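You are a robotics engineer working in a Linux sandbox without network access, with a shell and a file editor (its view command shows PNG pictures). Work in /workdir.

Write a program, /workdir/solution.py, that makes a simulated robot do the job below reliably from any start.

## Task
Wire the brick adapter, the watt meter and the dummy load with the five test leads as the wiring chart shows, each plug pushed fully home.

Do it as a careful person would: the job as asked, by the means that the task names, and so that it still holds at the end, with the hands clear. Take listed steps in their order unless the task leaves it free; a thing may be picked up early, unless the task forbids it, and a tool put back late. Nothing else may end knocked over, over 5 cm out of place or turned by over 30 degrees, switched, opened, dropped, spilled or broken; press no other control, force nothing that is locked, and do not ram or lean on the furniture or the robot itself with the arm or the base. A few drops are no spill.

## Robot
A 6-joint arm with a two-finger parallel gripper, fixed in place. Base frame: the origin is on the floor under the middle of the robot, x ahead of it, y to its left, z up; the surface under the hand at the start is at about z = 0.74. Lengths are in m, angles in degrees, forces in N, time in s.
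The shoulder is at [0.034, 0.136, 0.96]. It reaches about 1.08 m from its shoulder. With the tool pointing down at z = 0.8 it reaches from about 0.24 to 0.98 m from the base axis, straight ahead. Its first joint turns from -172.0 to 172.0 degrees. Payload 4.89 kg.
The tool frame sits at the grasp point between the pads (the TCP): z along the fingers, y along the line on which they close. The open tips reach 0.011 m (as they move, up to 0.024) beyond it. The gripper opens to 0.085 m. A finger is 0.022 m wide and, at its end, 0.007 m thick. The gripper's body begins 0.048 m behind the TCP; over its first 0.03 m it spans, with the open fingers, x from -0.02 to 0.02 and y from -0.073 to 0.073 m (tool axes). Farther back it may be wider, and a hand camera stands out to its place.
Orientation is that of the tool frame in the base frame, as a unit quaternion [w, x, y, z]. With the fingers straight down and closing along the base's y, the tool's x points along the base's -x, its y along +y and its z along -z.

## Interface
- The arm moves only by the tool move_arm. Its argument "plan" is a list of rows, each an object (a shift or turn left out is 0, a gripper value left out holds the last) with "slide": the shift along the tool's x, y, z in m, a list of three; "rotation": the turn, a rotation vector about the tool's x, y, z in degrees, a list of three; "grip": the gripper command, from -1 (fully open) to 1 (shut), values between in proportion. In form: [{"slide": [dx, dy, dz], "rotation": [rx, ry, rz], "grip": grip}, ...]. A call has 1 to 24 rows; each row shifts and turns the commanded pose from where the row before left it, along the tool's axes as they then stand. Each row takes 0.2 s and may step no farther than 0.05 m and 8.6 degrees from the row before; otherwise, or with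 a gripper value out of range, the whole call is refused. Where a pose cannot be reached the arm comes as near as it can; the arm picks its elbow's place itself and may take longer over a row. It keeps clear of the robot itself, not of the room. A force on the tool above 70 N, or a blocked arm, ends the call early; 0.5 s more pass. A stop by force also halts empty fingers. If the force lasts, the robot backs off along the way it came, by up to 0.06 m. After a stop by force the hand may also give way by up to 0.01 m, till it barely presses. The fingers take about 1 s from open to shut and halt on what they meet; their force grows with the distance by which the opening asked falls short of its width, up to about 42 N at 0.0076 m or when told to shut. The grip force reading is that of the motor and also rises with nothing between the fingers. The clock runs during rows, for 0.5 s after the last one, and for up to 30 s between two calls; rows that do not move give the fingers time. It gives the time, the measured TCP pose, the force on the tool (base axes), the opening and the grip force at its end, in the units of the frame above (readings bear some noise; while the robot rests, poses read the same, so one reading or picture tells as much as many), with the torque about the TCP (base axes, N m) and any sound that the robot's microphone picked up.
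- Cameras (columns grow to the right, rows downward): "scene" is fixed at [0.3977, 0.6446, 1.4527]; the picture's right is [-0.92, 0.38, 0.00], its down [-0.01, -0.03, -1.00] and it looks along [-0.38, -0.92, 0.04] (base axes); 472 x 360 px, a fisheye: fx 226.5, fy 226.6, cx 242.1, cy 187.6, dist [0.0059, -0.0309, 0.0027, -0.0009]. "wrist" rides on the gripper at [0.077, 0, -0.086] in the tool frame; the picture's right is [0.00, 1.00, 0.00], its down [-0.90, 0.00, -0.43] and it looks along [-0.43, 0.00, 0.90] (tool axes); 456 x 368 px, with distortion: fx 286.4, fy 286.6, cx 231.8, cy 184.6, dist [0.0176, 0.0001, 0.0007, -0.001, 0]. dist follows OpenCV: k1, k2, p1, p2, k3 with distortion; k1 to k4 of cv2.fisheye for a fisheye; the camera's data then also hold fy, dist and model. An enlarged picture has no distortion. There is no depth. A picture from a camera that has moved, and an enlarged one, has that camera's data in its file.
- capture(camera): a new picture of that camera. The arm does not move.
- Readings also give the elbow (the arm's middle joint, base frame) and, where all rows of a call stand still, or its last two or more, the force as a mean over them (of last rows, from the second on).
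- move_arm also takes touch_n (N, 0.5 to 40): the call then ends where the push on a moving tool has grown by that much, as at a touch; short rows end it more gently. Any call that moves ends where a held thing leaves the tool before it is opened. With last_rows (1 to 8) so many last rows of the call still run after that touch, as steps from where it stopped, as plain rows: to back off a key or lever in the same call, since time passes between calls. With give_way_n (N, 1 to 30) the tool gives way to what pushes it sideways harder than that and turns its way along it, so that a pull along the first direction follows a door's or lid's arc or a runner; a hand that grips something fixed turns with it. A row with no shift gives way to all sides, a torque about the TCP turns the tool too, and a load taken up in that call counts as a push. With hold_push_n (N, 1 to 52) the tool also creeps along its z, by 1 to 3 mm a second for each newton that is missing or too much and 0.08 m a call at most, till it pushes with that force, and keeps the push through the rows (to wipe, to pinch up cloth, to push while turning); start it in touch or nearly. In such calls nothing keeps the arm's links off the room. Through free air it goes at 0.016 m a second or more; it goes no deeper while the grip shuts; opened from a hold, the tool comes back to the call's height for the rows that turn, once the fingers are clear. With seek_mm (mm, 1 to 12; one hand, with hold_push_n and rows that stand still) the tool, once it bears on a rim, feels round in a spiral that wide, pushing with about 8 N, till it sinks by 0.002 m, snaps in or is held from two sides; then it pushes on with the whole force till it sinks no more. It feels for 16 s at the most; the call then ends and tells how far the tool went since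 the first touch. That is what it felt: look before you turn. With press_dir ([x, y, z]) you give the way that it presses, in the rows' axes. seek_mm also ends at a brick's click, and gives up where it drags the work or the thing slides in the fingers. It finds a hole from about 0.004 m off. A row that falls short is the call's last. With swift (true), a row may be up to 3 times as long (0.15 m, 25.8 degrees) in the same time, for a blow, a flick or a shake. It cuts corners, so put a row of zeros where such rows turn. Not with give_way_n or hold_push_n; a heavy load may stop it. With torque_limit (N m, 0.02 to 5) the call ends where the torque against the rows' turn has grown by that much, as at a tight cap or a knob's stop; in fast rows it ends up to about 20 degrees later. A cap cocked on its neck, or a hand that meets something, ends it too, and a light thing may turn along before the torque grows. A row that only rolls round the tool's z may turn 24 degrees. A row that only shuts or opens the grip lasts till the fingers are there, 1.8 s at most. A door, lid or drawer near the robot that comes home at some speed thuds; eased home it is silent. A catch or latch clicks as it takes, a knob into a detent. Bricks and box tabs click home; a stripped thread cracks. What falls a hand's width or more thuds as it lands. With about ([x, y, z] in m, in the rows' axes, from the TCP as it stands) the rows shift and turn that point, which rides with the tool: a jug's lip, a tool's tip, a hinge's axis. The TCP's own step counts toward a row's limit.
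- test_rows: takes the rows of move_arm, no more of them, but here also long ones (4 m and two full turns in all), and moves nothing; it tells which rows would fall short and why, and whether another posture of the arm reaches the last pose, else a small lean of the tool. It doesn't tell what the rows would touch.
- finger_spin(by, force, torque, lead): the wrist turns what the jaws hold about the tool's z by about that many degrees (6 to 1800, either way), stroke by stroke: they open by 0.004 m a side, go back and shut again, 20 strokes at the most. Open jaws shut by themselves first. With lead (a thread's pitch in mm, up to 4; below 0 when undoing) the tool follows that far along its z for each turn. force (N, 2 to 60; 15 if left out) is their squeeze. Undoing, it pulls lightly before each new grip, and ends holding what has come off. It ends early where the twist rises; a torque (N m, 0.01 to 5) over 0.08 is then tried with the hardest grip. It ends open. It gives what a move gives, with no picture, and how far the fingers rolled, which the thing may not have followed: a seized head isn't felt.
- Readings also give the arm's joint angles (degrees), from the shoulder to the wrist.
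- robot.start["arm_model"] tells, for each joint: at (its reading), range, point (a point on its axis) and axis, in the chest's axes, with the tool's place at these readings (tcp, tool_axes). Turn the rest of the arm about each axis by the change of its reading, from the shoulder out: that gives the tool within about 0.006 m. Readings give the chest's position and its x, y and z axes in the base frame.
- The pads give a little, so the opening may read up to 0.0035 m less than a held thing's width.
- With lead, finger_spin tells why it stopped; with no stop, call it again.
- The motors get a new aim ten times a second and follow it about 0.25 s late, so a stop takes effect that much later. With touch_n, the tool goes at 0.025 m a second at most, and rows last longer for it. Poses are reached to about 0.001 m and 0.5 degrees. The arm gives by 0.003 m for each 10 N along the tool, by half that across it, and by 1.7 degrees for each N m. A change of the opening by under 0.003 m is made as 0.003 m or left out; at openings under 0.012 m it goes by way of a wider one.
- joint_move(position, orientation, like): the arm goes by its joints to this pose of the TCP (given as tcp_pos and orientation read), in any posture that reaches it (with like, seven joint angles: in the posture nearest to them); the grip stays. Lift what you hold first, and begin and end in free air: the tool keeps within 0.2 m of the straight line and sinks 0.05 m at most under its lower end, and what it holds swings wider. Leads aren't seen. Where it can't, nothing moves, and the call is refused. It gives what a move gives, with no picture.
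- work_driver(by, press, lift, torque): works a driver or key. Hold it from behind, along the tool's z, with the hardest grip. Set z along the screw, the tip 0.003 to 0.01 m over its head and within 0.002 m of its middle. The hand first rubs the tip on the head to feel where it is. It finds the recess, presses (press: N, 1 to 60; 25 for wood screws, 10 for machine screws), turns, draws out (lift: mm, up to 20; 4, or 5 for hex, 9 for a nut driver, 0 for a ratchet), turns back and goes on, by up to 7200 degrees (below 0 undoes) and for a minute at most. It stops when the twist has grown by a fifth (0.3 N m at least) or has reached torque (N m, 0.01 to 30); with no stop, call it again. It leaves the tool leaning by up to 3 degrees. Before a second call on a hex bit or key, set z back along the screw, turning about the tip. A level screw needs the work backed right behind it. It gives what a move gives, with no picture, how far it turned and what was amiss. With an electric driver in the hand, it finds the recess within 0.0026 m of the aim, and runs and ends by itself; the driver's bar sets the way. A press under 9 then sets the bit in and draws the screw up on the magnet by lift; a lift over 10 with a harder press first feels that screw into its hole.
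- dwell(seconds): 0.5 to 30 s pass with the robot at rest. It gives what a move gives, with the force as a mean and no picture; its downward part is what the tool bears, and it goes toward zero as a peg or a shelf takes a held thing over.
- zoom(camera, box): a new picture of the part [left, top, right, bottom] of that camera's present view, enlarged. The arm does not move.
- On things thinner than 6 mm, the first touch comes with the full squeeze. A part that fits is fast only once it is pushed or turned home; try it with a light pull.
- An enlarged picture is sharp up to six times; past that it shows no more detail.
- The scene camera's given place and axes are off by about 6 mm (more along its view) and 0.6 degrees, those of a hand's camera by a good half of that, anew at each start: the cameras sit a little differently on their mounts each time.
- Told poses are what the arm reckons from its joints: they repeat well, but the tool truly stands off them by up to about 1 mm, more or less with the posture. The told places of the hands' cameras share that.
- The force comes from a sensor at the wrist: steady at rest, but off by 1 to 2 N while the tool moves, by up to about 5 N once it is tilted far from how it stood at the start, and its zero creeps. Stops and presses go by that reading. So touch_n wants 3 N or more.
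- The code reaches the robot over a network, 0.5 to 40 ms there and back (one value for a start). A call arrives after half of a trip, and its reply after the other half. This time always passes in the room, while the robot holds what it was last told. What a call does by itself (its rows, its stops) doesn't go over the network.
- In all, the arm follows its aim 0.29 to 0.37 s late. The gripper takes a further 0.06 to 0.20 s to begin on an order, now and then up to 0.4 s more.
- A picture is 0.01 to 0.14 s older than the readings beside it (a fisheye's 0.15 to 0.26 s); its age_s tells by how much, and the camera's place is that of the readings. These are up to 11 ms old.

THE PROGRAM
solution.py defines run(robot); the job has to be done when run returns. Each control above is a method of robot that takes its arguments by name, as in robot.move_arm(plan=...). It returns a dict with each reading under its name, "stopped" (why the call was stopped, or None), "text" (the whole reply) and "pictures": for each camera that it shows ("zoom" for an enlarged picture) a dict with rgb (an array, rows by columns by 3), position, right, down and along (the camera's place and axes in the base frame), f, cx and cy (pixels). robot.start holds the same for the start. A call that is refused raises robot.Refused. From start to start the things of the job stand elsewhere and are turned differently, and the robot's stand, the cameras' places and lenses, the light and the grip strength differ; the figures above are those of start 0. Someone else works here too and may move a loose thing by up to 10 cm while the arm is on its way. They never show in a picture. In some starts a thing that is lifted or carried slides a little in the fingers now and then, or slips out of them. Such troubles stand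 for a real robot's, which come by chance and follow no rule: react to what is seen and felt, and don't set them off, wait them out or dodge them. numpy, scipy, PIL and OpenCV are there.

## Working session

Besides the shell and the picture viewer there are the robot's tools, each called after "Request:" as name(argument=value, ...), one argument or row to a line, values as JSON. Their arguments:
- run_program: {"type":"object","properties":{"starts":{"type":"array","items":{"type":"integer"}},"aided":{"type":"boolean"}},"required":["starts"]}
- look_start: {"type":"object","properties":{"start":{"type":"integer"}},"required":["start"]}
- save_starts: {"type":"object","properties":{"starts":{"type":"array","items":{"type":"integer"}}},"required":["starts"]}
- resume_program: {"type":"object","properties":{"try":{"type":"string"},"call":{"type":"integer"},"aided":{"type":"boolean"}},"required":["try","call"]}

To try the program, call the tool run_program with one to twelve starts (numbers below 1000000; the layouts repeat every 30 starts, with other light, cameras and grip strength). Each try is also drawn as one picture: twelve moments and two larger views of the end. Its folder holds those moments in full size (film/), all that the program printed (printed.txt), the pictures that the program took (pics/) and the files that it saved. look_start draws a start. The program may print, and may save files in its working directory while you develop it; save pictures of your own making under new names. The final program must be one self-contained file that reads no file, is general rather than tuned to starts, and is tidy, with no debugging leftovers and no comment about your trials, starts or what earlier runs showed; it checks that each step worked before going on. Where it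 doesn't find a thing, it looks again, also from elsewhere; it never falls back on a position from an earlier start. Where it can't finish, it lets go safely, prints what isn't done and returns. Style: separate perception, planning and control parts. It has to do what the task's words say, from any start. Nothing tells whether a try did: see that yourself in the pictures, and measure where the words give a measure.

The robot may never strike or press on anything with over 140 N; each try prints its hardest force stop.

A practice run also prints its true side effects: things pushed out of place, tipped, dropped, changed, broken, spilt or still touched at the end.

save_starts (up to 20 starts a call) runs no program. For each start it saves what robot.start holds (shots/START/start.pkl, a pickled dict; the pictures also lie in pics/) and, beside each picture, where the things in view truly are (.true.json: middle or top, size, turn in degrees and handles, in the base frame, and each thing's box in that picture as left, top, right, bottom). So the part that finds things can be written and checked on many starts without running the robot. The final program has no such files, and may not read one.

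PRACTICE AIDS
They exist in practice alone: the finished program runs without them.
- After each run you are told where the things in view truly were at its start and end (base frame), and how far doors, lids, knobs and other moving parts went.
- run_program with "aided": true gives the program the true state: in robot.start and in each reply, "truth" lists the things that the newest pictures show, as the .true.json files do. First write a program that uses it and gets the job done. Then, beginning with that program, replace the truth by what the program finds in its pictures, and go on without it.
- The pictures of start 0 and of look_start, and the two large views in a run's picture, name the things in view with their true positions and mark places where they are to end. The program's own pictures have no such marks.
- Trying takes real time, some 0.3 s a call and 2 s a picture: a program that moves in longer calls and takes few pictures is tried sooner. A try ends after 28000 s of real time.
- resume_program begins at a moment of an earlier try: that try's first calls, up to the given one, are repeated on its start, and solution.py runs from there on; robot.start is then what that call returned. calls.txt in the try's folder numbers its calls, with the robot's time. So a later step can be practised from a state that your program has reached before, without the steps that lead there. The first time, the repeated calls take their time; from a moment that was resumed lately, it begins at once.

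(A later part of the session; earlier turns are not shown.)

Request:
run_program(
  starts=[24],
  aided=true,
)

```text
start 24: the program ran to its end; ended at 10 s after 14 calls; force stops 0; side effects: none; picture: runs/004_start24/film.png
truly, at the start (base frame, m): red test lead middle [0.705, 0.192, 0.744]; red banana plug middle [0.877, 0.239, 0.746], turned 126.0 degrees; red banana plug middle [0.52, 0.19, 0.746], turned 94.0 degrees; black test lead middle [0.71, 0.139, 0.743]; black banana plug middle [0.523, 0.133, 0.746], turned 92.0 degrees; orange test lead middle [0.841, 0.308, 0.743]; orange banana plug middle [0.654, 0.322, 0.746], turned 85.0 degrees; blue test lead middle [0.893, 0.134, 0.743]; blue banana plug middle [0.706, 0.12, 0.746], turned 94.0 degrees; green test lead middle [0.832, 0.196, 0.743]; green banana plug middle [0.646, 0.172, 0.746], turned 98.0 degrees
truly, at the end (base frame, m): red test lead middle [0.705, 0.192, 0.744]; red banana plug middle [0.877, 0.239, 0.746], turned 126.0 degrees; red banana plug middle [0.52, 0.19, 0.746], turned 94.0 degrees; black test lead middle [0.71, 0.139, 0.743]; black banana plug middle [0.897, 0.145, 0.746], turned 92.0 degrees; black banana plug middle [0.523, 0.133, 0.746], turned 92.0 degrees; orange test lead middle [0.841, 0.308, 0.743]; orange banana plug middle [1.027, 0.293, 0.746], turned 85.0 degrees; orange banana plug middle [0.654, 0.322, 0.746], turned 85.0 degrees; blue test lead middle [0.893, 0.134, 0.743]; blue banana plug middle [1.079, 0.147, 0.746], turned 94.0 degrees; green test lead middle [0.832, 0.196, 0.743]; green banana plug middle [1.017, 0.219, 0.746], turned 97.0 degrees; green banana plug middle [0.646, 0.172, 0.746], turned 98.0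 degrees; watt meter middle [0.78, 0.033, 0.764], turned -177.0 degrees; dummy load middle [0.577, 0.03, 0.765], turned 170.0 degrees
: [0.705, 0.192, 0.744], 'corners': [[0.856, 0.224, 0.747], [0.546, 0.191, 0.746], [0.546, 0.191, 0.746], [0.856, 0.224, 0.747]], 'top_z': 0.747}, {'name': 'red banana plug', 'centre': [0.877, 0.239, 0.746], 'size': [0.012, 0.012, 0.054], 'yaw': 126.0, 'tilt': 88, 'foot_top_z': [0.737, 0.755]}, {'name': 'red banana plug', 'centre': [0.52, 0.19, 0.746], 'size': [0.012, 0.012, 0.054], 'yaw': 94.0, 'tilt': 90, 'foot_top_z': [0.738, 0.753]}, {'name': 'black test lead', 'centre': [0.71, 0.139, 0.743], 'corners': [[0.871, 0.144, 0.746], [0.549, 0.134, 0.746], [0.549, 0.134, 0.746], [0.871, 0.144, 0.746]], 'top_z': 0.746}, {'name': 'black banana plug', 'centre': [0.897, 0.145, 0.746], 'size': [0.012, 0.012, 0.054], 'yaw': 92.0, 'tilt': 90, 'foot_top_z': [0.738, 0.753]}, {'name': 'black banana plug', 'centre': [0.523, 0.133, 0.746], 'size': [0.012, 0.012, 0.054], 'yaw': 92.0, 'tilt': 90, 'foot_top_z': [0.738, 0.753]}, {'name': 'orange test lead', 'centre': [0.841, 0.308, 0.743], 'corners': [[0.68, 0.32, 0.746], [0.68, 0.32, 0.746], [1.001, 0.295, 0.746], [1.001, 0.295, 0.746]], 'top_z': 0.746}, {'name': 'orange banana plug', 'centre': [1.027, 0.293, 0.746], 'size': [0.012, 0.012, 0.054], 'yaw': 85.0, 'tilt': 90, 'foot_top_z': [0.738, 0.753]}, {'name': 'orange banana plug', 'centre': [0.654, 0.322, 0.746], 'size': [0.012, 0.012, 0.054], 'yaw': 85.0, 'tilt': 90, 'foot_top_z': [0.738, 0.753]}, {'name': 'blue test lead', 'centre': [0.893, 0.134, 0.743], 'corners': [[1.053, 0.145, 0.746], [0.732, 0.122, 0.746], [0.732, 0.122, 0.746], [1.053, 0.145, 0.746]], 'top_z': 0.746}, {'name': 'blue banana plug', 'centre': [1.079, 0.147, 0.746], 'size': [0.012, 0.012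, 0.054], 'yaw': 94.0, 'tilt': 90, 'foot_top_z': [0.738, 0.753]}, {'name': 'green test lead', 'centre': [0.832, 0.196, 0.743], 'corners': [[0.991, 0.216, 0.746], [0.672, 0.175, 0.747], [0.672, 0.175, 0.747], [0.991, 0.216, 0.746]], 'top_z': 0.747}, {'name': 'green banana plug', 'centre': [1.017, 0.219, 0.746], 'size': [0.012, 0.012, 0.054], 'yaw': 97.0, 'tilt': 90, 'foot_top_z': [0.738, 0.753]}, {'name': 'green banana plug', 'centre': [0.646, 0.172, 0.746], 'size': [0.012, 0.012, 0.054], 'yaw': 98.0, 'tilt': 88, 'foot_top_z': [0.737, 0.755]}, {'name': 'watt meter', 'centre': [0.78, 0.033, 0.764], 'size': [0.185, 0.11, 0.048], 'yaw': -177.0, 'tilt': 0, 'foot_top_z': [0.74, 0.788]}, {'name': 'dummy load', 'centre': [0.577, 0.03, 0.765], 'size': [0.125, 0.132, 0.05], 'yaw': 170.0, 'tilt': 0, 'foot_top_z': [0.74, 0.79]}]
```

```bash
cd /workdir/runs/004_start24; cut -c1-400 printed.txt; ls . pics film; cat calls.txt | cut -c1-200
```

```text
1.2417256832122803 t: 3.1
tcp_pos: [0.72, 0.1491, 1.1497]
orientation: [-0.216, 0.001, 0.976, 0.0]
force: [-1.4, -0.3, 0.8]
ft_torque: [-0.01, -0.21, -0.04]
opening: 0.0853
finger_force: 0.2
joint angles: [1.1, 49.5, 0.0, 14.0, 38.6, 89.4, 1.1]
elbow: [0.383, 0.013, 1.2358]
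joints allow a turn about the tool's z of: [170.0, -170.0]
chest position: [-0.0001, -0.0, 0.9601]
chest axes: [[1.0, -0.0001, 0.0], [0.0001, 1.0, 0.0], [0.0, 0.0, 1.0]] dict_keys([])
[{'name': 'red test lead', 'centre': [0.705, 0.192, 0.744], 'corners': [[0.856, 0.224, 0.747], [0.546, 0.191, 0.746], [0.546, 0.191, 0.746], [0.856, 0.224, 0.747]], 'top_z': 0.747}, {'name': 'red banana plug', 'centre': [0.877, 0.239, 0.746], 'size': [0.012, 0.012, 0.054], 'yaw': 126.0, 'tilt': 88, 'foot_top_z': [0.737, 0.755]}, {'name': 'red banana plug', 'centre': [0.52, 0.19, 0.746], 'size': [0
0.41643810272216797 dict_keys(['stopped', 'text', 'taken', 'truth', 'pictures']) [{'name': 'red test lead', 'centre': [0.705, 0.192, 0.744], 'corners': [[0.856, 0.224, 0.747], [0.546, 0.191, 0.746], [0.546, 0.191, 0.746], [0.856, 0.224, 0.747]], 'top_z': 0.747}, {'name': 'red banana plug', 'centre': [0.877, 0.239, 0.746], 'size': [0.012, 0.012, 0.054], 'yaw': 126.0, 'tilt': 88, 'foot_top_z': [0.73
0.28449320793151855 1.01 times; it has an f, cx and cy of its own {'position': array([0.6854, 0.1507, 1.2593]), 'right': array([2.8e-03, 1.0e+00, 9.0e-04]), 'down': array([ 0.9999, -0.0028,  0.0106]), 'along': array([ 1.060e-02,  8.000e-04, -9.999e-01]), 'f': 289.8, 'cx': 231.0, 'cy': 187.0, 'age_s': 0.1, 'rgb': (373, 456, 3)}
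0.3329153060913086 2.01 times; it has an f, cx and cy of its own {'position': array([0.6854, 0.1507, 1.2593]), 'right': array([2.8e-03, 1.0e+00, 8.0e-04]), 'down': array([ 0.9999, -0.0028,  0.0106]), 'along': array([ 1.060e-02,  7.000e-04, -9.999e-01]), 'f': 574.3, 'cx': 235.1, 'cy': 187.5, 'age_s': 0.086, 'rgb': (373, 456, 3)}
0.2698962688446045 6.01 times; it has an f, cx and cy of its own {'position': array([0.6855, 0.1507, 1.2593]), 'right': array([2.8e-03, 1.0e+00, 7.0e-04]), 'down': array([ 0.9999, -0.0028,  0.0105]), 'along': array([ 1.050e-02,  6.000e-04, -9.999e-01]), 'f': 1720.7, 'cx': 250.6, 'cy': 186.6, 'age_s': 0.083, 'rgb': (373, 456, 3)}
0.25661587715148926 1.02 times; it has an f, cx and cy of its own {'position': array([0.6855, 0.1507, 1.2593]), 'right': array([2.8e-03, 1.0e+00, 7.0e-04]), 'down': array([ 0.9999, -0.0028,  0.0104]), 'along': array([ 1.040e-02,  6.000e-04, -9.999e-01]), 'f': 292.2, 'cx': 232.9, 'cy': 187.0, 'age_s': 0.093, 'rgb': (373, 456, 3)}
1.382538080215454 t: 6.7
tcp_pos: [0.72, 0.2011, 0.9996]
orientation: [0.243, 0.664, 0.664, -0.243]
force: [-1.4, 2.5, 1.5]
ft_torque: [-0.14, -0.16, 0.06]
opening: 0.0853
finger_force: 0.0
joint angles: [18.1, 37.6, 0.0, 65.3, 88.1, 127.9, 113.1]
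elbow: [0.3041, 0.0871, 1.2969]
joints allow a turn about the tool's z of: [60.0, -280.0]
chest position: [-0.0001, 0.0001, 0.9601]
chest axes: [[1.0, 0.0, 0.0], [0.0, 1.0, -0.0001], [0.0, 0.0001, 1.0]] dict_keys([])
[{'name': 'red test lead', 'centre': [0.705, 0.192, 0.744], 'corners': [[0.856, 0.224, 0.747], [0.546, 0.191, 0.746], [0.546, 0.191, 0.746], [0.856, 0.224, 0.747]], 'top_z': 0.747}, {'name': 'red banana plug', 'centre': [0.877, 0.239, 0.746], 'size': [0.012, 0.012, 0.054], 'yaw': 126.0, 'tilt': 88, 'foot_top_z': [0.737, 0.755]}, {'name': 'red banana plug', 'centre': [0.52, 0.19, 0.746], 'size': [0
1.233391523361206 t: 9.9
tcp_pos: [0.7196, 0.1999, 0.9008]
orientation: [0.421, 0.0, 0.907, 0.003]
force: [-0.2, 3.0, -0.7]
ft_torque: [-0.21, -0.07, -0.34]
opening: 0.0212
finger_force: 0.0
joint angles: [7.6, 32.8, 0.0, 116.2, 198.7, 95.5, 5.0]
elbow: [0.288, 0.0369, 1.3171]
joints allow a turn about the tool's z of: [170.0, -180.0]
chest position: [-0.0001, -0.0, 0.9601]
chest axes: [[1.0, -0.0001, 0.0], [0.0001, 1.0, 0.0], [0.0, 0.0, 1.0]] dict_keys([])
[{'name': 'red test lead', 'centre': [0.705, 0.192, 0.744], 'corners': [[0.856, 0.224, 0.747], [0.546, 0.191, 0.746], [0.546, 0.191, 0.746], [0.856, 0.224, 0.747]], 'top_z': 0.747}, {'name': 'red banana plug', 'centre': [0.877, 0.239, 0.746], 'size': [0.012, 0.012, 0.054], 'yaw': 126.0, 'tilt': 88, 'foot_top_z': [0.737, 0.755]}, {'name': 'red banana plug', 'centre': [0.52, 0.19, 0.746], 'size': [0
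.:
calls.txt
film
film.png
pics
printed.txt
solution.py

film:
00_0s.png
01_0s.png
02_7s.png
03_7s.png
04_7s.png
05_7s.png
06_10s.png
07_10s.png
08_10s.png
09_10s.png
10_10s.png
11_10s.png

pics:
000_scene.json
000_scene.png
000_wrist.json
000_wrist.png
002_wrist.json
002_wrist.png
003_zoom.json
003_zoom.png
004_zoom.json
004_zoom.png
005_zoom.json
005_zoom.png
006_zoom.json
006_zoom.png
009_wrist.json
009_wrist.png
010_zoom.json
010_zoom.png
011_zoom.json
011_zoom.png
013_wrist.json
013_wrist.png
014_scene.json
014_scene.png
015_zoom.json
015_zoom.png
1 3.1 s move_arm
2 3.2 s capture
3 3.2 s zoom
4 3.2 s zoom
5 3.2 s zoom
6 3.2 s zoom
7 6.7 s move_arm
8 6.8 s capture
9 6.8 s zoom
10 6.8 s zoom
11 9.9 s move_arm
12 9.9 s capture
13 9.9 s capture
14 9.9 s zoom
```

View /workdir/runs/004_start24/film.png

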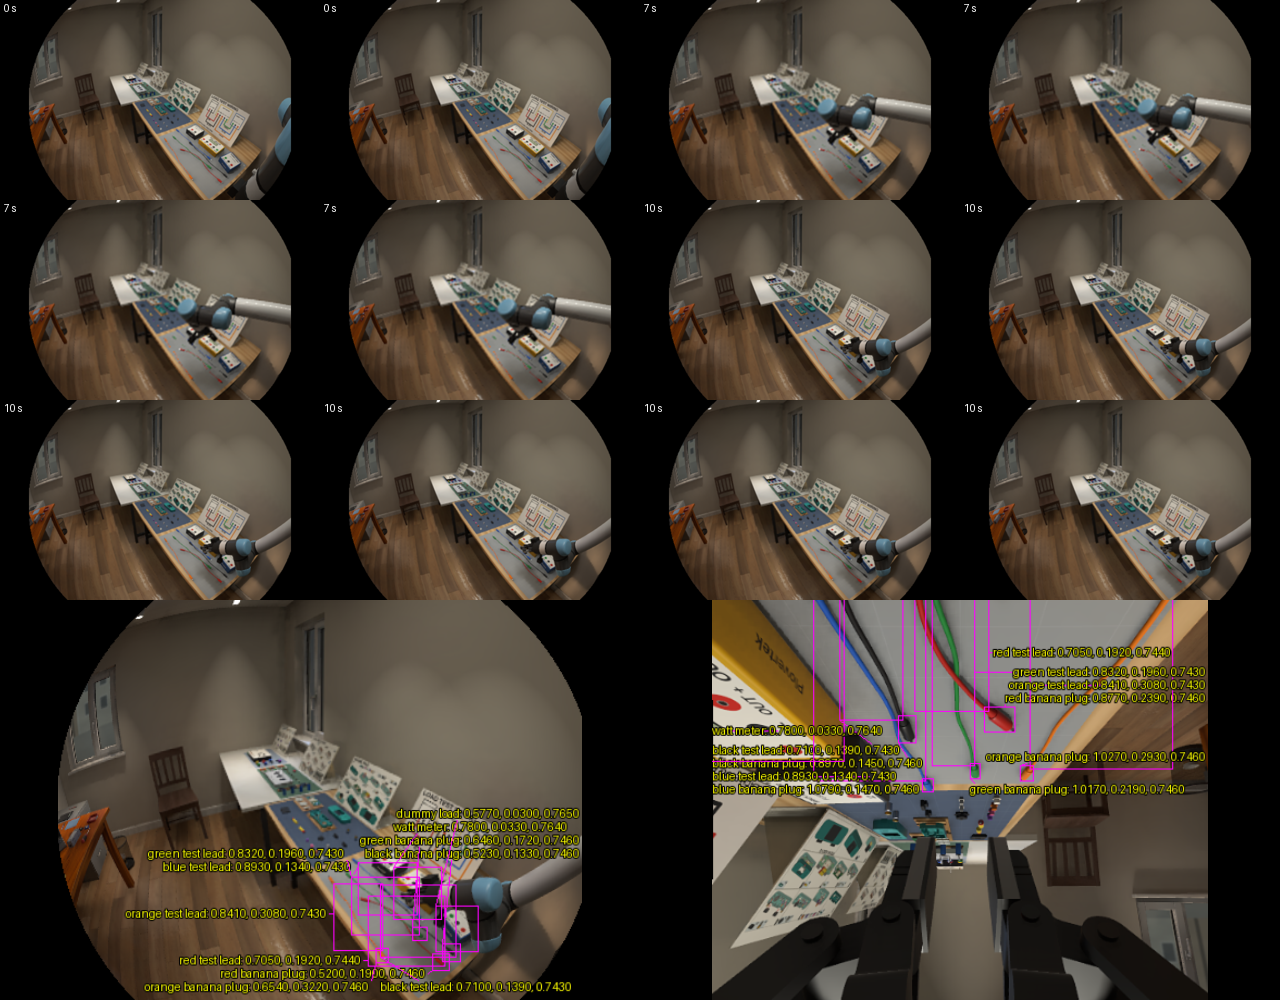

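```bash
cd /workdir; cat > mont.py <<'EOF'
import sys,cv2,numpy as np
def mont(files,out,cols=3,scale=1.0,labels=None):
    ims=[]
    for k,f in enumerate(files):
        im=cv2.imread(f) if isinstance(f,str) else f
        if scale!=1: im=cv2.resize(im,None,fx=scale,fy=scale,interpolation=cv2.INTER_AREA if scale<1 else cv2.INTER_CUBIC)
        im=np.ascontiguousarray(im)
        lab=labels[k] if labels else (f.split('/')[-1][:-4] if isinstance(f,str) else '')
        cv2.putText(im,lab,(3,14),0,0.45,(0,255,255),1); ims.append(im)
    H=max(i.shape[0] for i in ims);W=max(i.shape[1] for i in ims)
    ims=[np.pad(i,((0,H-i.shape[0]),(0,W-i.shape[1]),(0,0))) for i in ims]
    cols=min(cols,len(ims))
    while len(ims)%cols: ims.append(ims[0]*0)
    cv2.imwrite(out,np.vstack([np.hstack(ims[k:k+cols]) for k in range(0,len(ims),cols)]))
if __name__=='__main__':
    mont(sys.argv[3:],'/workdir/v/a.png',int(sys.argv[1]),float(sys.argv[2]))
EOF
cd runs/004_start24/pics; python3 /workdir/mont.py 3 1.2 002_wrist.png 004_zoom.png 005_zoom.png 009_wrist.png 011_zoom.png 013_wrist.png
```

```text
(no output)
```

View /workdir/v/a.png

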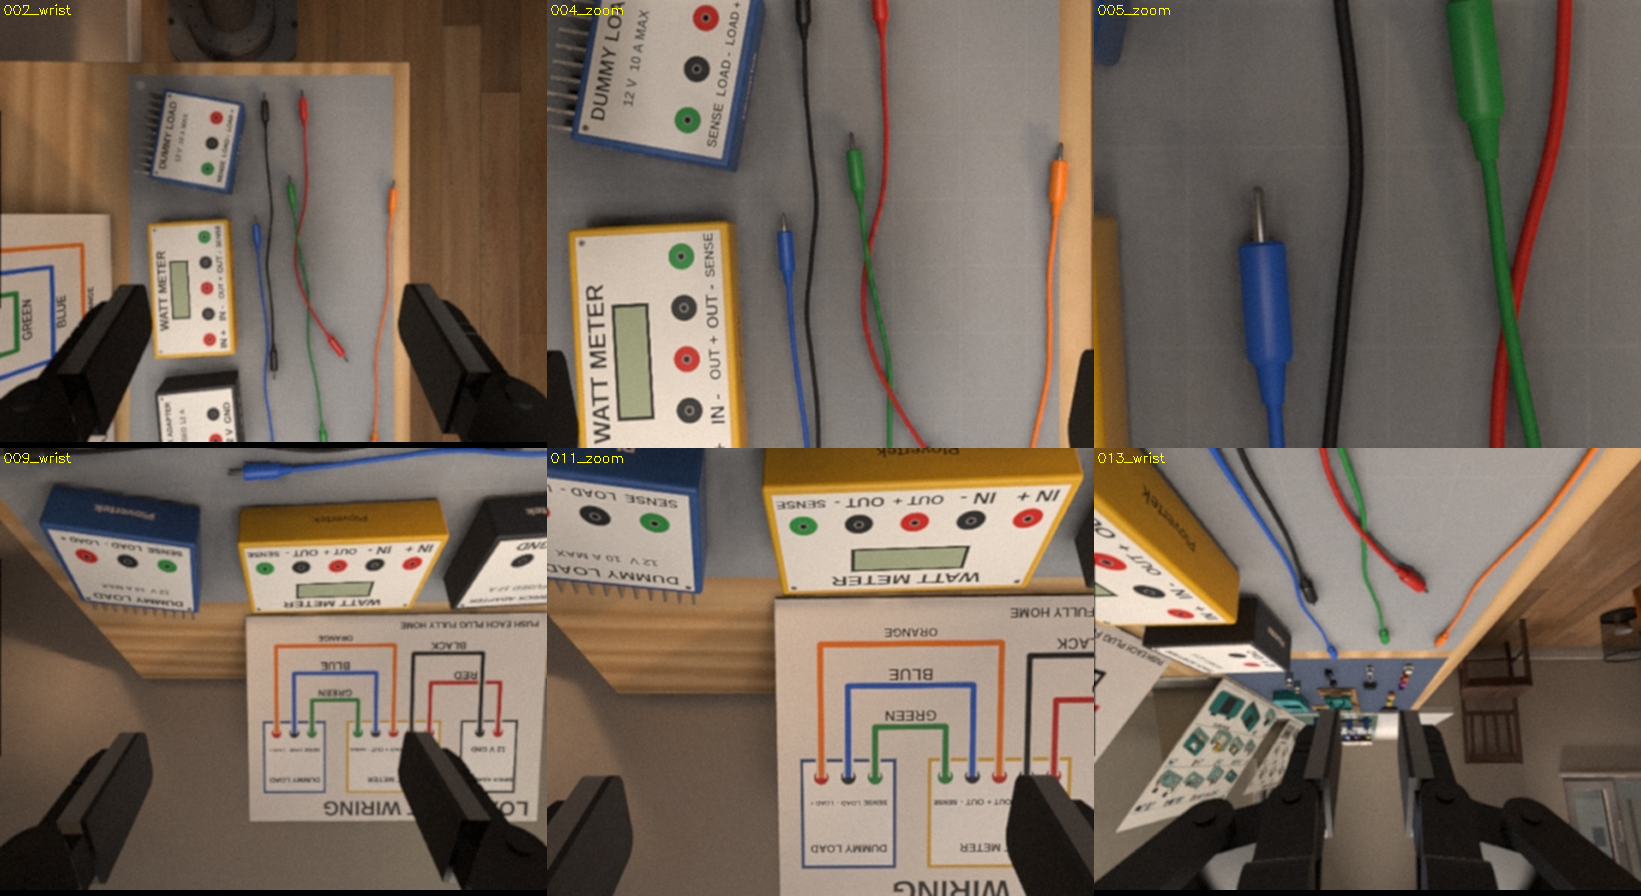

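```bash
cd /workdir; cat > lib0.py <<'EOF'
import numpy as np, pickle, time, cv2
from scipy.spatial.transform import Rotation as Rot
def pose(r):
    w,x,y,z=r['orientation']; return np.array(r['tcp_pos']),Rot.from_quat([x,y,z,w]).as_matrix()
def att(az,t):
    a,t=np.radians([az,t]);h=np.array([np.cos(a),np.sin(a),0]);u=np.array([0,0,1.])
    z=np.sin(t)*h-np.cos(t)*u;x=np.cos(t)*h+np.sin(t)*u
    return np.column_stack([x,np.cross(z,x),z])
def rows(p0,R0,p1,R1,grip=None,step=0.045):
    rv=Rot.from_matrix(R0.T@R1).as_rotvec()
    n=int(max(1,np.ceil(np.linalg.norm(p1-p0)/step),np.ceil(np.degrees(np.linalg.norm(rv))/8)))
    out=[];R=R0
    for i in range(n):
        row={'slide':list(R.T@(p1-p0)/n),'rotation':list(np.degrees(rv)/n)}
        if grip is not None: row['grip']=grip
        out.append(row);R=R@Rot.from_rotvec(rv/n).as_matrix()
    return out
CAM=np.array([.077,0,-.086])
class A:
    def __init__(s,robot): s.robot=robot;s.r=robot.start
    def go(s,p,R=None,grip=None,step=0.045,show=False,**k):
        if R is None: R=pose(s.r)[1]
        rs=rows(*pose(s.r),np.array(p),R,grip,step)
        for i in range(0,len(rs),24):
            s.r=s.robot.move_arm(plan=rs[i:i+24],**k)
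        if show: s.show(p)
    def show(s,p=None):
        r=s.r;print(None if p is None else np.round(p,4),r['t'],r['tcp_pos'],r['force'],r['ft_torque'],r['opening'],r['finger_force'],r['stopped'])
    def cam(s,c,az,t):
        R=att(az,t);s.go(np.array(c)-R@CAM,R)
    def scene(s,P,half=40):
        c=s.robot.start['pictures'].get('scene') or s.robot.capture(camera='scene')['pictures']['scene']
        d=np.array([c['right'],c['down'],c['along']])@(np.array(P)-c['position'])
        r=np.hypot(d[0],d[1]);th=np.arctan2(r,d[2]);u,v=c['cx']+c['f']*th*d[0]/r,c['cy']+c['f']*th*d[1]/r
        return s.robot.zoom(camera='scene',box=[u-half,v-half*.76,u+half,v+half*.76])
EOF
cat lib0.py > solution.py; cat >> solution.py <<'EOF'
def run(robot):
    a=A(robot)
    T=[t for t in robot.start['truth'] if t['name']=='red banana plug']
    t=min(T,key=lambda t:t['centre'][0]);print(t)
    az=t['yaw']+90;h=np.array([np.cos(np.radians(az)),np.sin(np.radians(az)),0])
    g=np.array(t['centre'])-0.009*h
    R=att(az,50)
    corner=np.array([-.011,0,.024])
    p=g-R@corner+[0,0,-.006]
    a.go(p+[0,0,.15],R,grip=0.3,show=True)
    a.scene(p+[0.05,0,.2],50)
    a.go(p+[0,0,.015],R,show=True)
    robot.capture(camera='wrist')
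    a.go(p+[0,0,-.008],R,step=.002,touch_n=4,show=True);print(a.r['text'])
    a.scene(p,40)
    q=pose(a.r)[0]
    for i in range(5):
        a.go(q+[0,0,.0005*(i+1)],R,show=True)
        if abs(a.r['force'][2])<2.0: break
    a.r=robot.move_arm(plan=[{'grip':1}]);a.show()
    robot.capture(camera='wrist');robot.zoom(camera='wrist',box=[160,140,304,290])
    a.go(p+[0,0,.06],R,show=True)
    robot.zoom(camera='wrist',box=[160,140,304,290])
    print([t for t in a.r['truth'] if t['name']=='red banana plug'])
    a.go([.65,.22,.90],att(az,-40),show=True)
    a.scene([.65,.22,.88],60)
    robot.zoom(camera='wrist',box=[160,140,304,290])
    print([t for t in a.r['truth'] if t['name']=='red banana plug'])
    a.go([.75,.13,.87],att(90,-40),show=True)
    a.scene([.75,.18,.86],60)
    robot.capture(camera='wrist');robot.zoom(camera='wrist',box=[160,140,304,290])
    print([t for t in a.r['truth'] if t['name']=='red banana plug'])
EOF
```

```text
(no output)
```

Request:
run_program(
  starts=[10],
  aided=true,
)

```text
start 10: the program ran to its end; ended at 15 s after 19 calls; force stops 0; side effects: tr red lead b is still touched; picture: runs/005_start10/film.png
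truly, at the start (base frame, m): red test lead middle [0.768, 0.26, 0.743]; red banana plug middle [0.955, 0.26, 0.746], turned 90.0 degrees; red banana plug middle [0.581, 0.26, 0.746], turned 90.0 degrees; black test lead middle [0.704, 0.187, 0.743]; black banana plug middle [0.891, 0.185, 0.746], turned 89.0 degrees; black banana plug middle [0.517, 0.19, 0.746], turned 89.0 degrees; orange test lead middle [0.877, 0.318, 0.743]; orange banana plug middle [1.063, 0.297, 0.746], turned 83.0 degrees; orange banana plug middle [0.692, 0.343, 0.746], turned 79.0 degrees; blue test lead middle [0.775, 0.208, 0.743]; blue banana plug middle [0.962, 0.213, 0.746], turned 91.0 degrees; blue banana plug middle [0.588, 0.204, 0.746], turned 91.0 degrees; green test lead middle [0.781, 0.336, 0.743]; green banana plug middle [0.966, 0.359, 0.746], turned 97.0 degrees; green banana plug middle [0.595, 0.312, 0.746], turned 97.0 degrees; dummy load middle [0.604, 0.077, 0.765], turned -179.0 degrees
truly, at the end (base frame, m): red test lead middle [0.833, 0.127, 0.824]; red banana plug middle [0.75, 0.111, 0.849], turned 23.0 degrees; black test lead middle [0.704, 0.187, 0.743]; black banana plug middle [0.517, 0.19, 0.746], turned 89.0 degrees; orange test lead middle [0.877, 0.318, 0.743]; blue test lead middle [0.775, 0.208, 0.743]; blue banana plug middle [0.588, 0.204, 0.746], turned 91.0 degrees; green test lead middle [0.781, 0.336, 0.743]; green banana plug middle [0.595, 0.312, 0.746], turned 97.0 degrees; watt meter middle [0.791, 0.066, 0.764], turned -170.0 degrees; dummy load middle [0.604, 0.077, 0.765], turned -179.0 degrees; brick adapter middle [0.972, 0.101, 0.765], turned -176.0 degrees; wiring chart middle [0.746, -0.128, 0.873], turned -178.0 degrees
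{'name': 'red banana plug', 'centre': [0.581, 0.26, 0.746], 'size': [0.012, 0.012, 0.054], 'yaw': 90.0, 'tilt': 90, 'foot_top_z': [0.738, 0.753]}
[0.6013 0.26   0.9139] 2.0 [0.6013, 0.2603, 0.9136] [0.6, -0.3, -0.6] [0.04, 0.08, -0.05] 0.0292 0.0 None
[0.6013 0.26   0.7789] 3.2 [0.6018, 0.26, 0.7793] [0.5, -0.6, -0.3] [0.06, 0.04, -0.07] 0.0292 0.1 None
[0.6013 0.26   0.7559] 5.8 [0.602, 0.2602, 0.7636] [0.5, -0.5, 0.0] [0.04, 0.08, -0.06] 0.0292 0.0 stopped in row 10: the force on the tool changed by as much as was asked; the commanded pose now lies on the row's line, as far along as the tool got
t: 5.8
tcp_pos: [0.602, 0.2602, 0.7636]
orientation: [-0.422, -0.001, 0.907, 0.0]
force: [0.5, -0.5, 0.0]
ft_torque: [0.04, 0.08, -0.06]
opening: 0.0292
finger_force: 0.0
joint angles: [9.7, 56.9, 0.0, 63.1, 70.5, 82.7, 6.2]
elbow: [0.4102, 0.067, 1.1921]
joints allow a turn about the tool's z of: [160.0, -180.0]
chest position: [0.0002, -0.0002, 0.9599]
chest axes: [[1.0, 0.0, 0.0], [0.0, 1.0, 0.0], [0.0, 0.0, 1.0]]
stopped in row 10: the force on the tool changed by as much as was asked; the commanded pose now lies on the row's line, as far along as the tool got
[0.602  0.2602 0.7641] 6.6 [0.602, 0.2602, 0.7636] [0.4, -0.7, -0.4] [0.07, 0.07, -0.07] 0.0292 0.1 None
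None 8.0 [0.6021, 0.26, 0.764] [0.7, -0.9, 0.0] [0.06, 0.04, -0.09] 0.0111 34.7 None
[0.6013 0.26   0.8239] 9.1 [0.601, 0.2599, 0.8239] [0.7, -0.9, -1.1] [0.09, 0.12, -0.13] 0.0111 34.5 None
[{'name': 'red banana plug', 'centre': [0.58, 0.26, 0.805], 'size': [0.012, 0.012, 0.054], 'yaw': 90.0, 'tilt': 90, 'foot_top_z': [0.798, 0.813]}]
[0.65 0.22 0.9 ] 12.1 [0.6498, 0.2202, 0.9009] [-1.0, -0.1, 0.5] [-0.01, -0.04, 0.06] 0.0111 34.8 None
[{'name': 'red banana plug', 'centre': [0.668, 0.22, 0.88], 'size': [0.012, 0.012, 0.054], 'yaw': 113.0, 'tilt': 1, 'foot_top_z': [0.852, 0.907]}]
[0.75 0.13 0.87] 15.2 [0.7501, 0.13, 0.8696] [0.1, -0.8, 1.1] [0.19, 0.01, -0.08] 0.0111 34.6 None
[{'name': 'red banana plug', 'centre': [0.933, 0.242, 0.747], 'size': [0.012, 0.012, 0.054], 'yaw': 127.0, 'tilt': 83, 'foot_top_z': [0.736, 0.758]}, {'name': 'red banana plug', 'centre': [0.75, 0.111, 0.849], 'size': [0.012, 0.012, 0.054], 'yaw': 23.0, 'tilt': 1, 'foot_top_z': [0.821, 0.876]}]
```

```bash
cd /workdir/runs/005_start10/pics; ls *.png; python3 /workdir/mont.py 4 1.0 $(ls *.png | grep -v ^000)
```

```text
000_scene.png
000_wrist.png
002_zoom.png
004_wrist.png
007_zoom.png
010_wrist.png
011_zoom.png
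013_zoom.png
016_zoom.png
017_zoom.png
019_zoom.png
020_wrist.png
021_zoom.png
```

View /workdir/v/a.png

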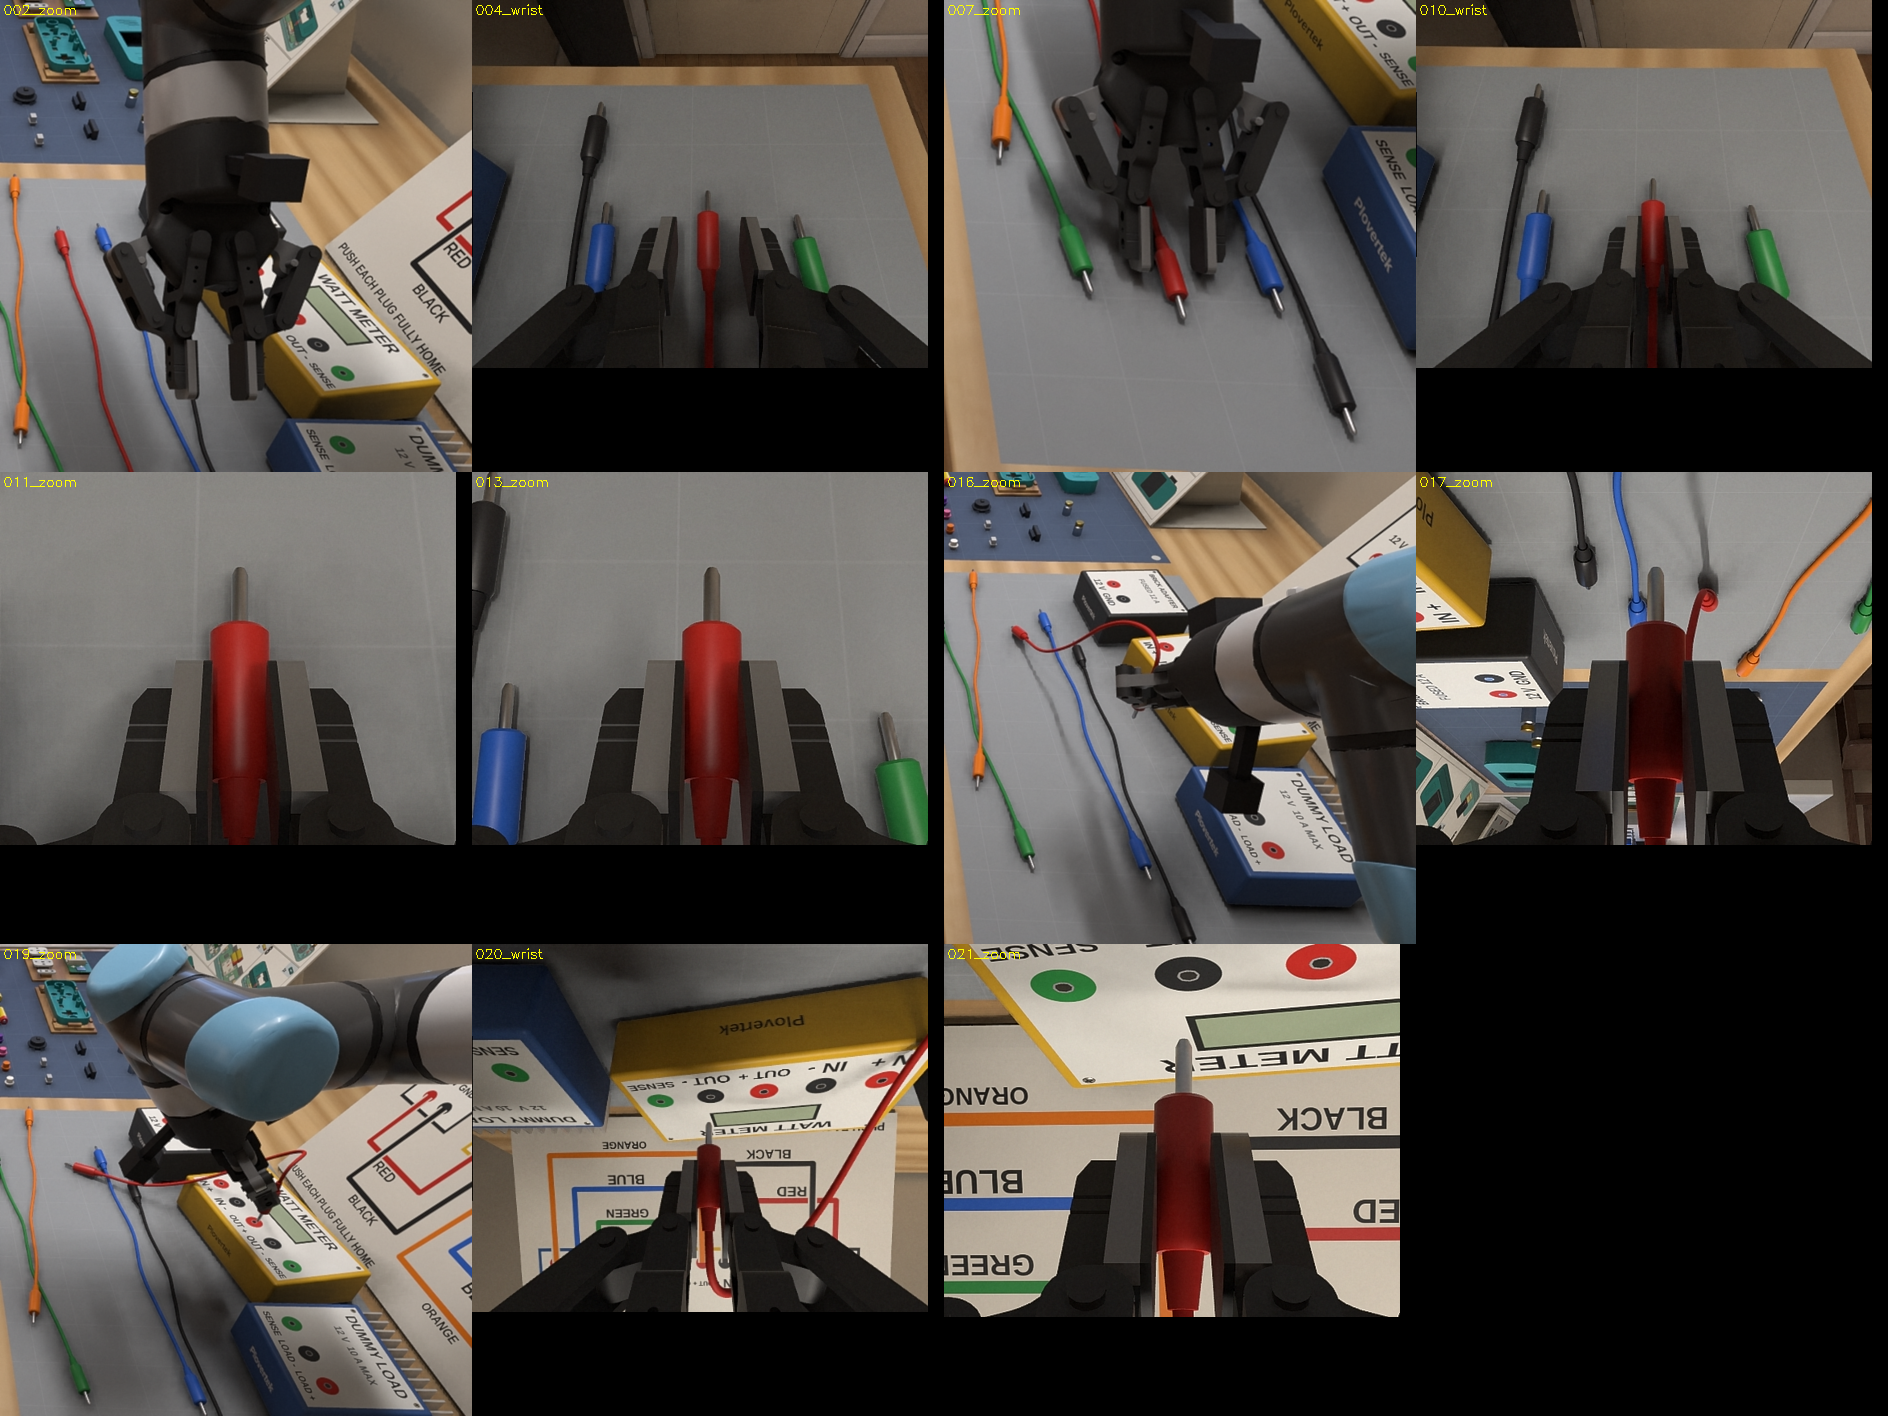

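```bash
cd /workdir; cat lib0.py > solution.py; cat >> solution.py <<'EOF'
def run(robot):
    a=A(robot)
    p,R=pose(a.r);a.go([p[0],p[1],1.15],R)
    a.cam([.76,.12,1.24],90,25.5)
    Z=lambda b:robot.zoom(camera='wrist',box=b)
    Z([0,0,456,368])
    for v in (0,110):
        for u in (0,137,274): Z([u,v,u+182,v+147])
    a.cam([.76,.33,1.12],90,-40)
    Z([0,0,456,368]);Z([100,50,356,257])
    a.cam([.60,.08,1.17],180,5)
    Z([0,0,456,368]);Z([137,30,319,177]);Z([137,150,319,297])
EOF
```

```text
(no output)
```

Request:
run_program(
  starts=[2,11,13,15,20,21],
)

```text
start 2: the program ran to its end; ended at 11 s after 16 calls; force stops 0; side effects: none; picture: runs/006_start2/film.png
truly, at the start (base frame, m): red test lead middle [0.869, 0.254, 0.744]; red banana plug middle [1.056, 0.245, 0.746], turned 88.0 degrees; red banana plug middle [0.683, 0.264, 0.746], turned 89.0 degrees; black test lead middle [0.803, 0.186, 0.743]; black banana plug middle [0.99, 0.19, 0.746], turned 91.0 degrees; black banana plug middle [0.616, 0.182, 0.746], turned 91.0 degrees; orange test lead middle [0.819, 0.351, 0.743]; orange banana plug middle [1.006, 0.349, 0.746], turned 90.0 degrees; blue test lead middle [0.777, 0.236, 0.744]; blue banana plug middle [0.964, 0.239, 0.746], turned 93.0 degrees; blue banana plug middle [0.591, 0.254, 0.746], turned 80.0 degrees; green test lead middle [0.681, 0.241, 0.743]; green banana plug middle [0.86, 0.295, 0.746], turned 104.0 degrees; green banana plug middle [0.502, 0.189, 0.746], turned 104.0 degrees; wiring chart middle [0.722, -0.14, 0.873], turned 180.0 degrees; dummy load middle [0.597, 0.087, 0.765], turned 180.0 degrees
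truly, at the end (base frame, m): red test lead middle [0.869, 0.254, 0.744]; red banana plug middle [1.056, 0.245, 0.746], turned 88.0 degrees; red banana plug middle [0.683, 0.264, 0.746], turned 89.0 degrees; black test lead middle [0.803, 0.186, 0.743]; black banana plug middle [0.99, 0.19, 0.746], turned 91.0 degrees; black banana plug middle [0.616, 0.182, 0.746], turned 91.0 degrees; orange test lead middle [0.819, 0.351, 0.743]; orange banana plug middle [1.006, 0.349, 0.746], turned 90.0 degrees; orange banana plug middle [0.632, 0.352, 0.746], turned 90.0 degrees; blue test lead middle [0.777, 0.236, 0.744]; blue banana plug middle [0.964, 0.239, 0.746], turned 93.0 degrees; blue banana plug middle [0.591, 0.254, 0.746], turned 80.0 degrees; green test lead middle [0.681, 0.241, 0.743]; green banana plug middle [0.86, 0.295, 0.746], turned 104.0 degrees; green banana plug middle [0.502, 0.189, 0.746], turned 104.0 degrees; dummy load middle [0.597, 0.087, 0.765], turned 180.0 degrees

start 11: the program ran to its end; ended at 13 s after 16 calls; force stops 0; side effects: none; picture: runs/006_start11/film.png
truly, at the start (base frame, m): red test lead middle [0.718, 0.26, 0.743]; red banana plug middle [0.905, 0.26, 0.746], turned 90.0 degrees; black test lead middle [0.746, 0.177, 0.743]; orange test lead middle [0.829, 0.323, 0.743]; blue test lead middle [0.789, 0.245, 0.743]; green test lead middle [0.853, 0.195, 0.743]; green banana plug middle [0.667, 0.173, 0.746], turned 99.0 degrees; wiring chart middle [0.635, -0.12, 0.873], turned -176.0 degrees; dummy load middle [0.549, 0.098, 0.765], turned 180.0 degrees; watt meter middle [0.744, 0.072, 0.764], turned 174.0 degrees
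truly, at the end (base frame, m): red test lead middle [0.718, 0.26, 0.743]; red banana plug middle [0.531, 0.26, 0.746], turned 90.0 degrees; black test lead middle [0.746, 0.177, 0.743]; black banana plug middle [0.932, 0.163, 0.746], turned 86.0 degrees; black banana plug middle [0.56, 0.191, 0.746], turned 86.0 degrees; orange test lead middle [0.829, 0.323, 0.743]; orange banana plug middle [1.014, 0.299, 0.746], turned 83.0 degrees; orange banana plug middle [0.643, 0.348, 0.746], turned 83.0 degrees; blue test lead middle [0.789, 0.245, 0.743]; blue banana plug middle [0.976, 0.256, 0.746], turned 93.0 degrees; blue banana plug middle [0.602, 0.235, 0.746], turned 93.0 degrees; green test lead middle [0.853, 0.195, 0.743]; green banana plug middle [1.039, 0.214, 0.746], turned 96.0 degrees; green banana plug middle [0.667, 0.173, 0.746], turned 99.0 degrees; watt meter middle [0.744, 0.072, 0.764], turned 174.0 degrees; wiring chart middle [0.635, -0.12, 0.873], turned -176.0 degrees

start 13: the program ran to its end; ended at 11 s after 16 calls; force stops 0; side effects: none; picture: runs/006_start13/film.png
truly, at the start (base frame, m): red test lead middle [0.768, 0.26, 0.743]; red banana plug middle [0.955, 0.26, 0.746], turned 90.0 degrees; red banana plug middle [0.581, 0.26, 0.746], turned 90.0 degrees; black test lead middle [0.812, 0.183, 0.743]; black banana plug middle [0.999, 0.188, 0.746], turned 91.0 degrees; black banana plug middle [0.625, 0.178, 0.746], turned 91.0 degrees; orange test lead middle [0.698, 0.317, 0.743]; orange banana plug middle [0.885, 0.33, 0.746], turned 94.0 degrees; orange banana plug middle [0.512, 0.304, 0.746], turned 94.0 degrees; blue test lead middle [0.874, 0.231, 0.743]; blue banana plug middle [1.061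, 0.23, 0.746], turned 90.0 degrees; blue banana plug middle [0.687, 0.232, 0.746], turned 90.0 degrees; green test lead middle [0.833, 0.295, 0.743]; green banana plug middle [0.646, 0.298, 0.746], turned 89.0 degrees; wiring chart middle [0.869, -0.118, 0.873], turned 180.0 degrees; dummy load middle [0.573, 0.076, 0.765], turned 170.0 degrees
truly, at the end (base frame, m): red test lead middle [0.768, 0.26, 0.743]; red banana plug middle [0.955, 0.26, 0.746], turned 90.0 degrees; red banana plug middle [0.581, 0.26, 0.746], turned 90.0 degrees; black test lead middle [0.812, 0.183, 0.743]; black banana plug middle [0.999, 0.188, 0.746], turned 91.0 degrees; black banana plug middle [0.625, 0.178, 0.746], turned 91.0 degrees; orange test lead middle [0.698, 0.317, 0.743]; orange banana plug middle [0.885, 0.33, 0.746], turned 94.0 degrees; orange banana plug middle [0.512, 0.304, 0.746], turned 94.0 degrees; blue test lead middle [0.874, 0.231, 0.743]; blue banana plug middle [1.061, 0.23, 0.746], turned 90.0 degrees; blue banana plug middle [0.687, 0.232, 0.746], turned 90.0 degrees; green test lead middle [0.833, 0.295, 0.743]; green banana plug middle [1.02, 0.291, 0.746], turned 89.0 degrees; green banana plug middle [0.646, 0.298, 0.746], turned 89.0 degrees; dummy load middle [0.573, 0.076, 0.765], turned 170.0 degrees

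start 15: the program ran to its end; ended at 10 s after 16 calls; force stops 0; side effects: none; picture: runs/006_start15/film.png
truly, at the start (base frame, m): red test lead middle [0.762, 0.125, 0.743]; red banana plug middle [0.941, 0.075, 0.746], turned 78.0 degrees; red banana plug middle [0.58, 0.166, 0.746], turned 81.0 degrees; black test lead middle [0.631, 0.077, 0.743]; black banana plug middle [0.817, 0.083, 0.746], turned 100.0 degrees; black banana plug middle [0.444, 0.077, 0.746], turned 92.0 degrees; orange test lead middle [0.805, 0.238, 0.743]; orange banana plug middle [0.992, 0.242, 0.746], turned 91.0 degrees; orange banana plug middle [0.62, 0.218, 0.746], turned 102.0 degrees; blue test lead middle [0.82, 0.082, 0.744]; blue banana plug middle [0.992, 0.155, 0.746], turned 114.0 degrees; blue banana plug middle [0.64, 0.037, 0.746], turned 96.0 degrees; green test lead middle [0.663, 0.243, 0.743]; green banana plug middle [0.848, 0.267, 0.746], turned 98.0 degrees; green banana plug middle [0.478, 0.218, 0.746], turned 98.0 degrees; dummy load middle [0.504, -0.022, 0.765], turned -177.0 degrees
truly, at the end (base frame, m): red test lead middle [0.762, 0.125, 0.743]; red banana plug middle [0.941, 0.075, 0.746], turned 78.0 degrees; red banana plug middle [0.58, 0.166, 0.746], turned 81.0 degrees; black test lead middle [0.631, 0.077, 0.743]; black banana plug middle [0.817, 0.083, 0.746], turned 100.0 degrees; black banana plug middle [0.444, 0.077, 0.746], turned 92.0 degrees; orange test lead middle [0.805, 0.238, 0.743]; orange banana plug middle [0.992, 0.242, 0.746], turned 91.0 degrees; orange banana plug middle [0.62, 0.218, 0.746], turned 102.0 degrees; blue test lead middle [0.82, 0.082, 0.744]; blue banana plug middle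 [0.992, 0.155, 0.746], turned 114.0 degrees; blue banana plug middle [0.64, 0.037, 0.746], turned 96.0 degrees; green test lead middle [0.663, 0.243, 0.743]; green banana plug middle [0.848, 0.267, 0.746], turned 98.0 degrees; watt meter middle [0.68, -0.026, 0.764], turned 179.0 degrees; dummy load middle [0.504, -0.022, 0.765], turned -177.0 degrees

start 20: the program ran to its end; ended at 12 s after 16 calls; force stops 0; side effects: none; picture: runs/006_start20/film.png
truly, at the start (base frame, m): red test lead middle [0.836, 0.268, 0.743]; black test lead middle [0.708, 0.188, 0.743]; black banana plug middle [0.521, 0.19, 0.746], turned 89.0 degrees; orange test lead middle [0.677, 0.339, 0.743]; orange banana plug middle [0.49, 0.347, 0.746], turned 88.0 degrees; blue test lead middle [0.796, 0.213, 0.743]; blue banana plug middle [0.609, 0.211, 0.746], turned 91.0 degrees; green test lead middle [0.651, 0.277, 0.743]; green banana plug middle [0.837, 0.293, 0.746], turned 95.0 degrees; green banana plug middle [0.465, 0.259, 0.746], turned 95.0 degrees; dummy load middle [0.544, 0.074, 0.765], turned 172.0 degrees; wiring chart middle [0.776, -0.152, 0.873], turned 178.0 degrees; watt meter middle [0.732, 0.098, 0.764], turned -175.0 degrees
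truly, at the end (base frame, m): red test lead middle [0.836, 0.268, 0.743]; red banana plug middle [1.023, 0.268, 0.746], turned 90.0 degrees; red banana plug middle [0.65, 0.258, 0.746], turned 97.0 degrees; black test lead middle [0.708, 0.188, 0.743]; black banana plug middle [0.895, 0.186, 0.746], turned 89.0 degrees; black banana plug middle [0.521, 0.19, 0.746], turned 89.0 degrees; orange test lead middle [0.677, 0.339, 0.743]; orange banana plug middle [0.864, 0.332, 0.746], turned 88.0 degrees; orange banana plug middle [0.49, 0.347, 0.746], turned 88.0 degrees; blue test lead middle [0.796, 0.213, 0.743]; blue banana plug middle [0.983, 0.215, 0.746], turned 91.0 degrees; blue banana plug middle [0.609, 0.211, 0.746], turned 91.0 degrees; green test lead middle [0.651, 0.277, 0.743]; green banana plug middle [0.837, 0.293, 0.746], turned 95.0 degrees; green banana plug middle [0.465, 0.259, 0.746], turned 95.0 degrees; watt meter middle [0.732, 0.098, 0.764], turned -175.0 degrees

start 21: the program ran to its end; ended at 12 s after 16 calls; force stops 0; side effects: none; picture: runs/006_start21/film.png
truly, at the start (base frame, m): red test lead middle [0.711, 0.203, 0.743]; red banana plug middle [0.898, 0.2, 0.746], turned 89.0 degrees; red banana plug middle [0.524, 0.206, 0.746], turned 89.0 degrees; black test lead middle [0.785, 0.138, 0.743]; black banana plug middle [0.972, 0.126, 0.746], turned 82.0 degrees; black banana plug middle [0.598, 0.14, 0.746], turned 89.0 degrees; orange test lead middle [0.725, 0.282, 0.743]; orange banana plug middle [0.912, 0.281, 0.746], turned 90.0 degrees; orange banana plug middle [0.538, 0.282, 0.746], turned 90.0 degrees; blue test lead middle [0.877, 0.16, 0.743]; blue banana plug middle [1.061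, 0.128, 0.746], turned 79.0 degrees; blue banana plug middle [0.692, 0.192, 0.746], turned 80.0 degrees; green test lead middle [0.713, 0.239, 0.743]; green banana plug middle [0.9, 0.235, 0.746], turned 89.0 degrees; green banana plug middle [0.526, 0.243, 0.746], turned 89.0 degrees; dummy load middle [0.581, 0.041, 0.765], turned 175.0 degrees
truly, at the end (base frame, m): red test lead middle [0.711, 0.203, 0.743]; red banana plug middle [0.898, 0.2, 0.746], turned 89.0 degrees; red banana plug middle [0.524, 0.206, 0.746], turned 89.0 degrees; black test lead middle [0.785, 0.138, 0.743]; black banana plug middle [0.972, 0.126, 0.746], turned 82.0 degrees; black banana plug middle [0.598, 0.14, 0.746], turned 89.0 degrees; orange test lead middle [0.725, 0.282, 0.743]; orange banana plug middle [0.538, 0.282, 0.746], turned 90.0 degrees; blue test lead middle [0.877, 0.16, 0.743]; blue banana plug middle [1.061, 0.128, 0.746], turned 79.0 degrees; blue banana plug middle [0.692, 0.192, 0.746], turned 80.0 degrees; green test lead middle [0.713, 0.239, 0.743]; green banana plug middle [0.9, 0.235, 0.746], turned 89.0 degrees; green banana plug middle [0.526, 0.243, 0.746], turned 89.0 degrees; dummy load middle [0.581, 0.041, 0.765], turned 175.0 degrees; watt meter middle [0.777, 0.046, 0.764], turned -171.0 degrees
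```

```bash
cd /workdir/runs; ls 006_start2/pics/*.png | xargs -n1 basename | tr '\n' ' '; python3 - <<'EOF'
import sys,glob;sys.path.insert(0,'/workdir')
from mont import mont
F=[]
for s in (11,13,15):
    f=sorted(glob.glob(f'006_start{s}/pics/*zoom.png'))
    F+=[f[0],f[5],f[8],f[9]]
mont(F,'/workdir/v/a.png',4)
EOF
```

```text
000_scene.png 000_wrist.png 003_zoom.png 004_zoom.png 005_zoom.png 006_zoom.png 007_zoom.png 008_zoom.png 009_zoom.png 012_zoom.png 013_zoom.png 015_zoom.png 016_zoom.png 017_zoom.png 
```

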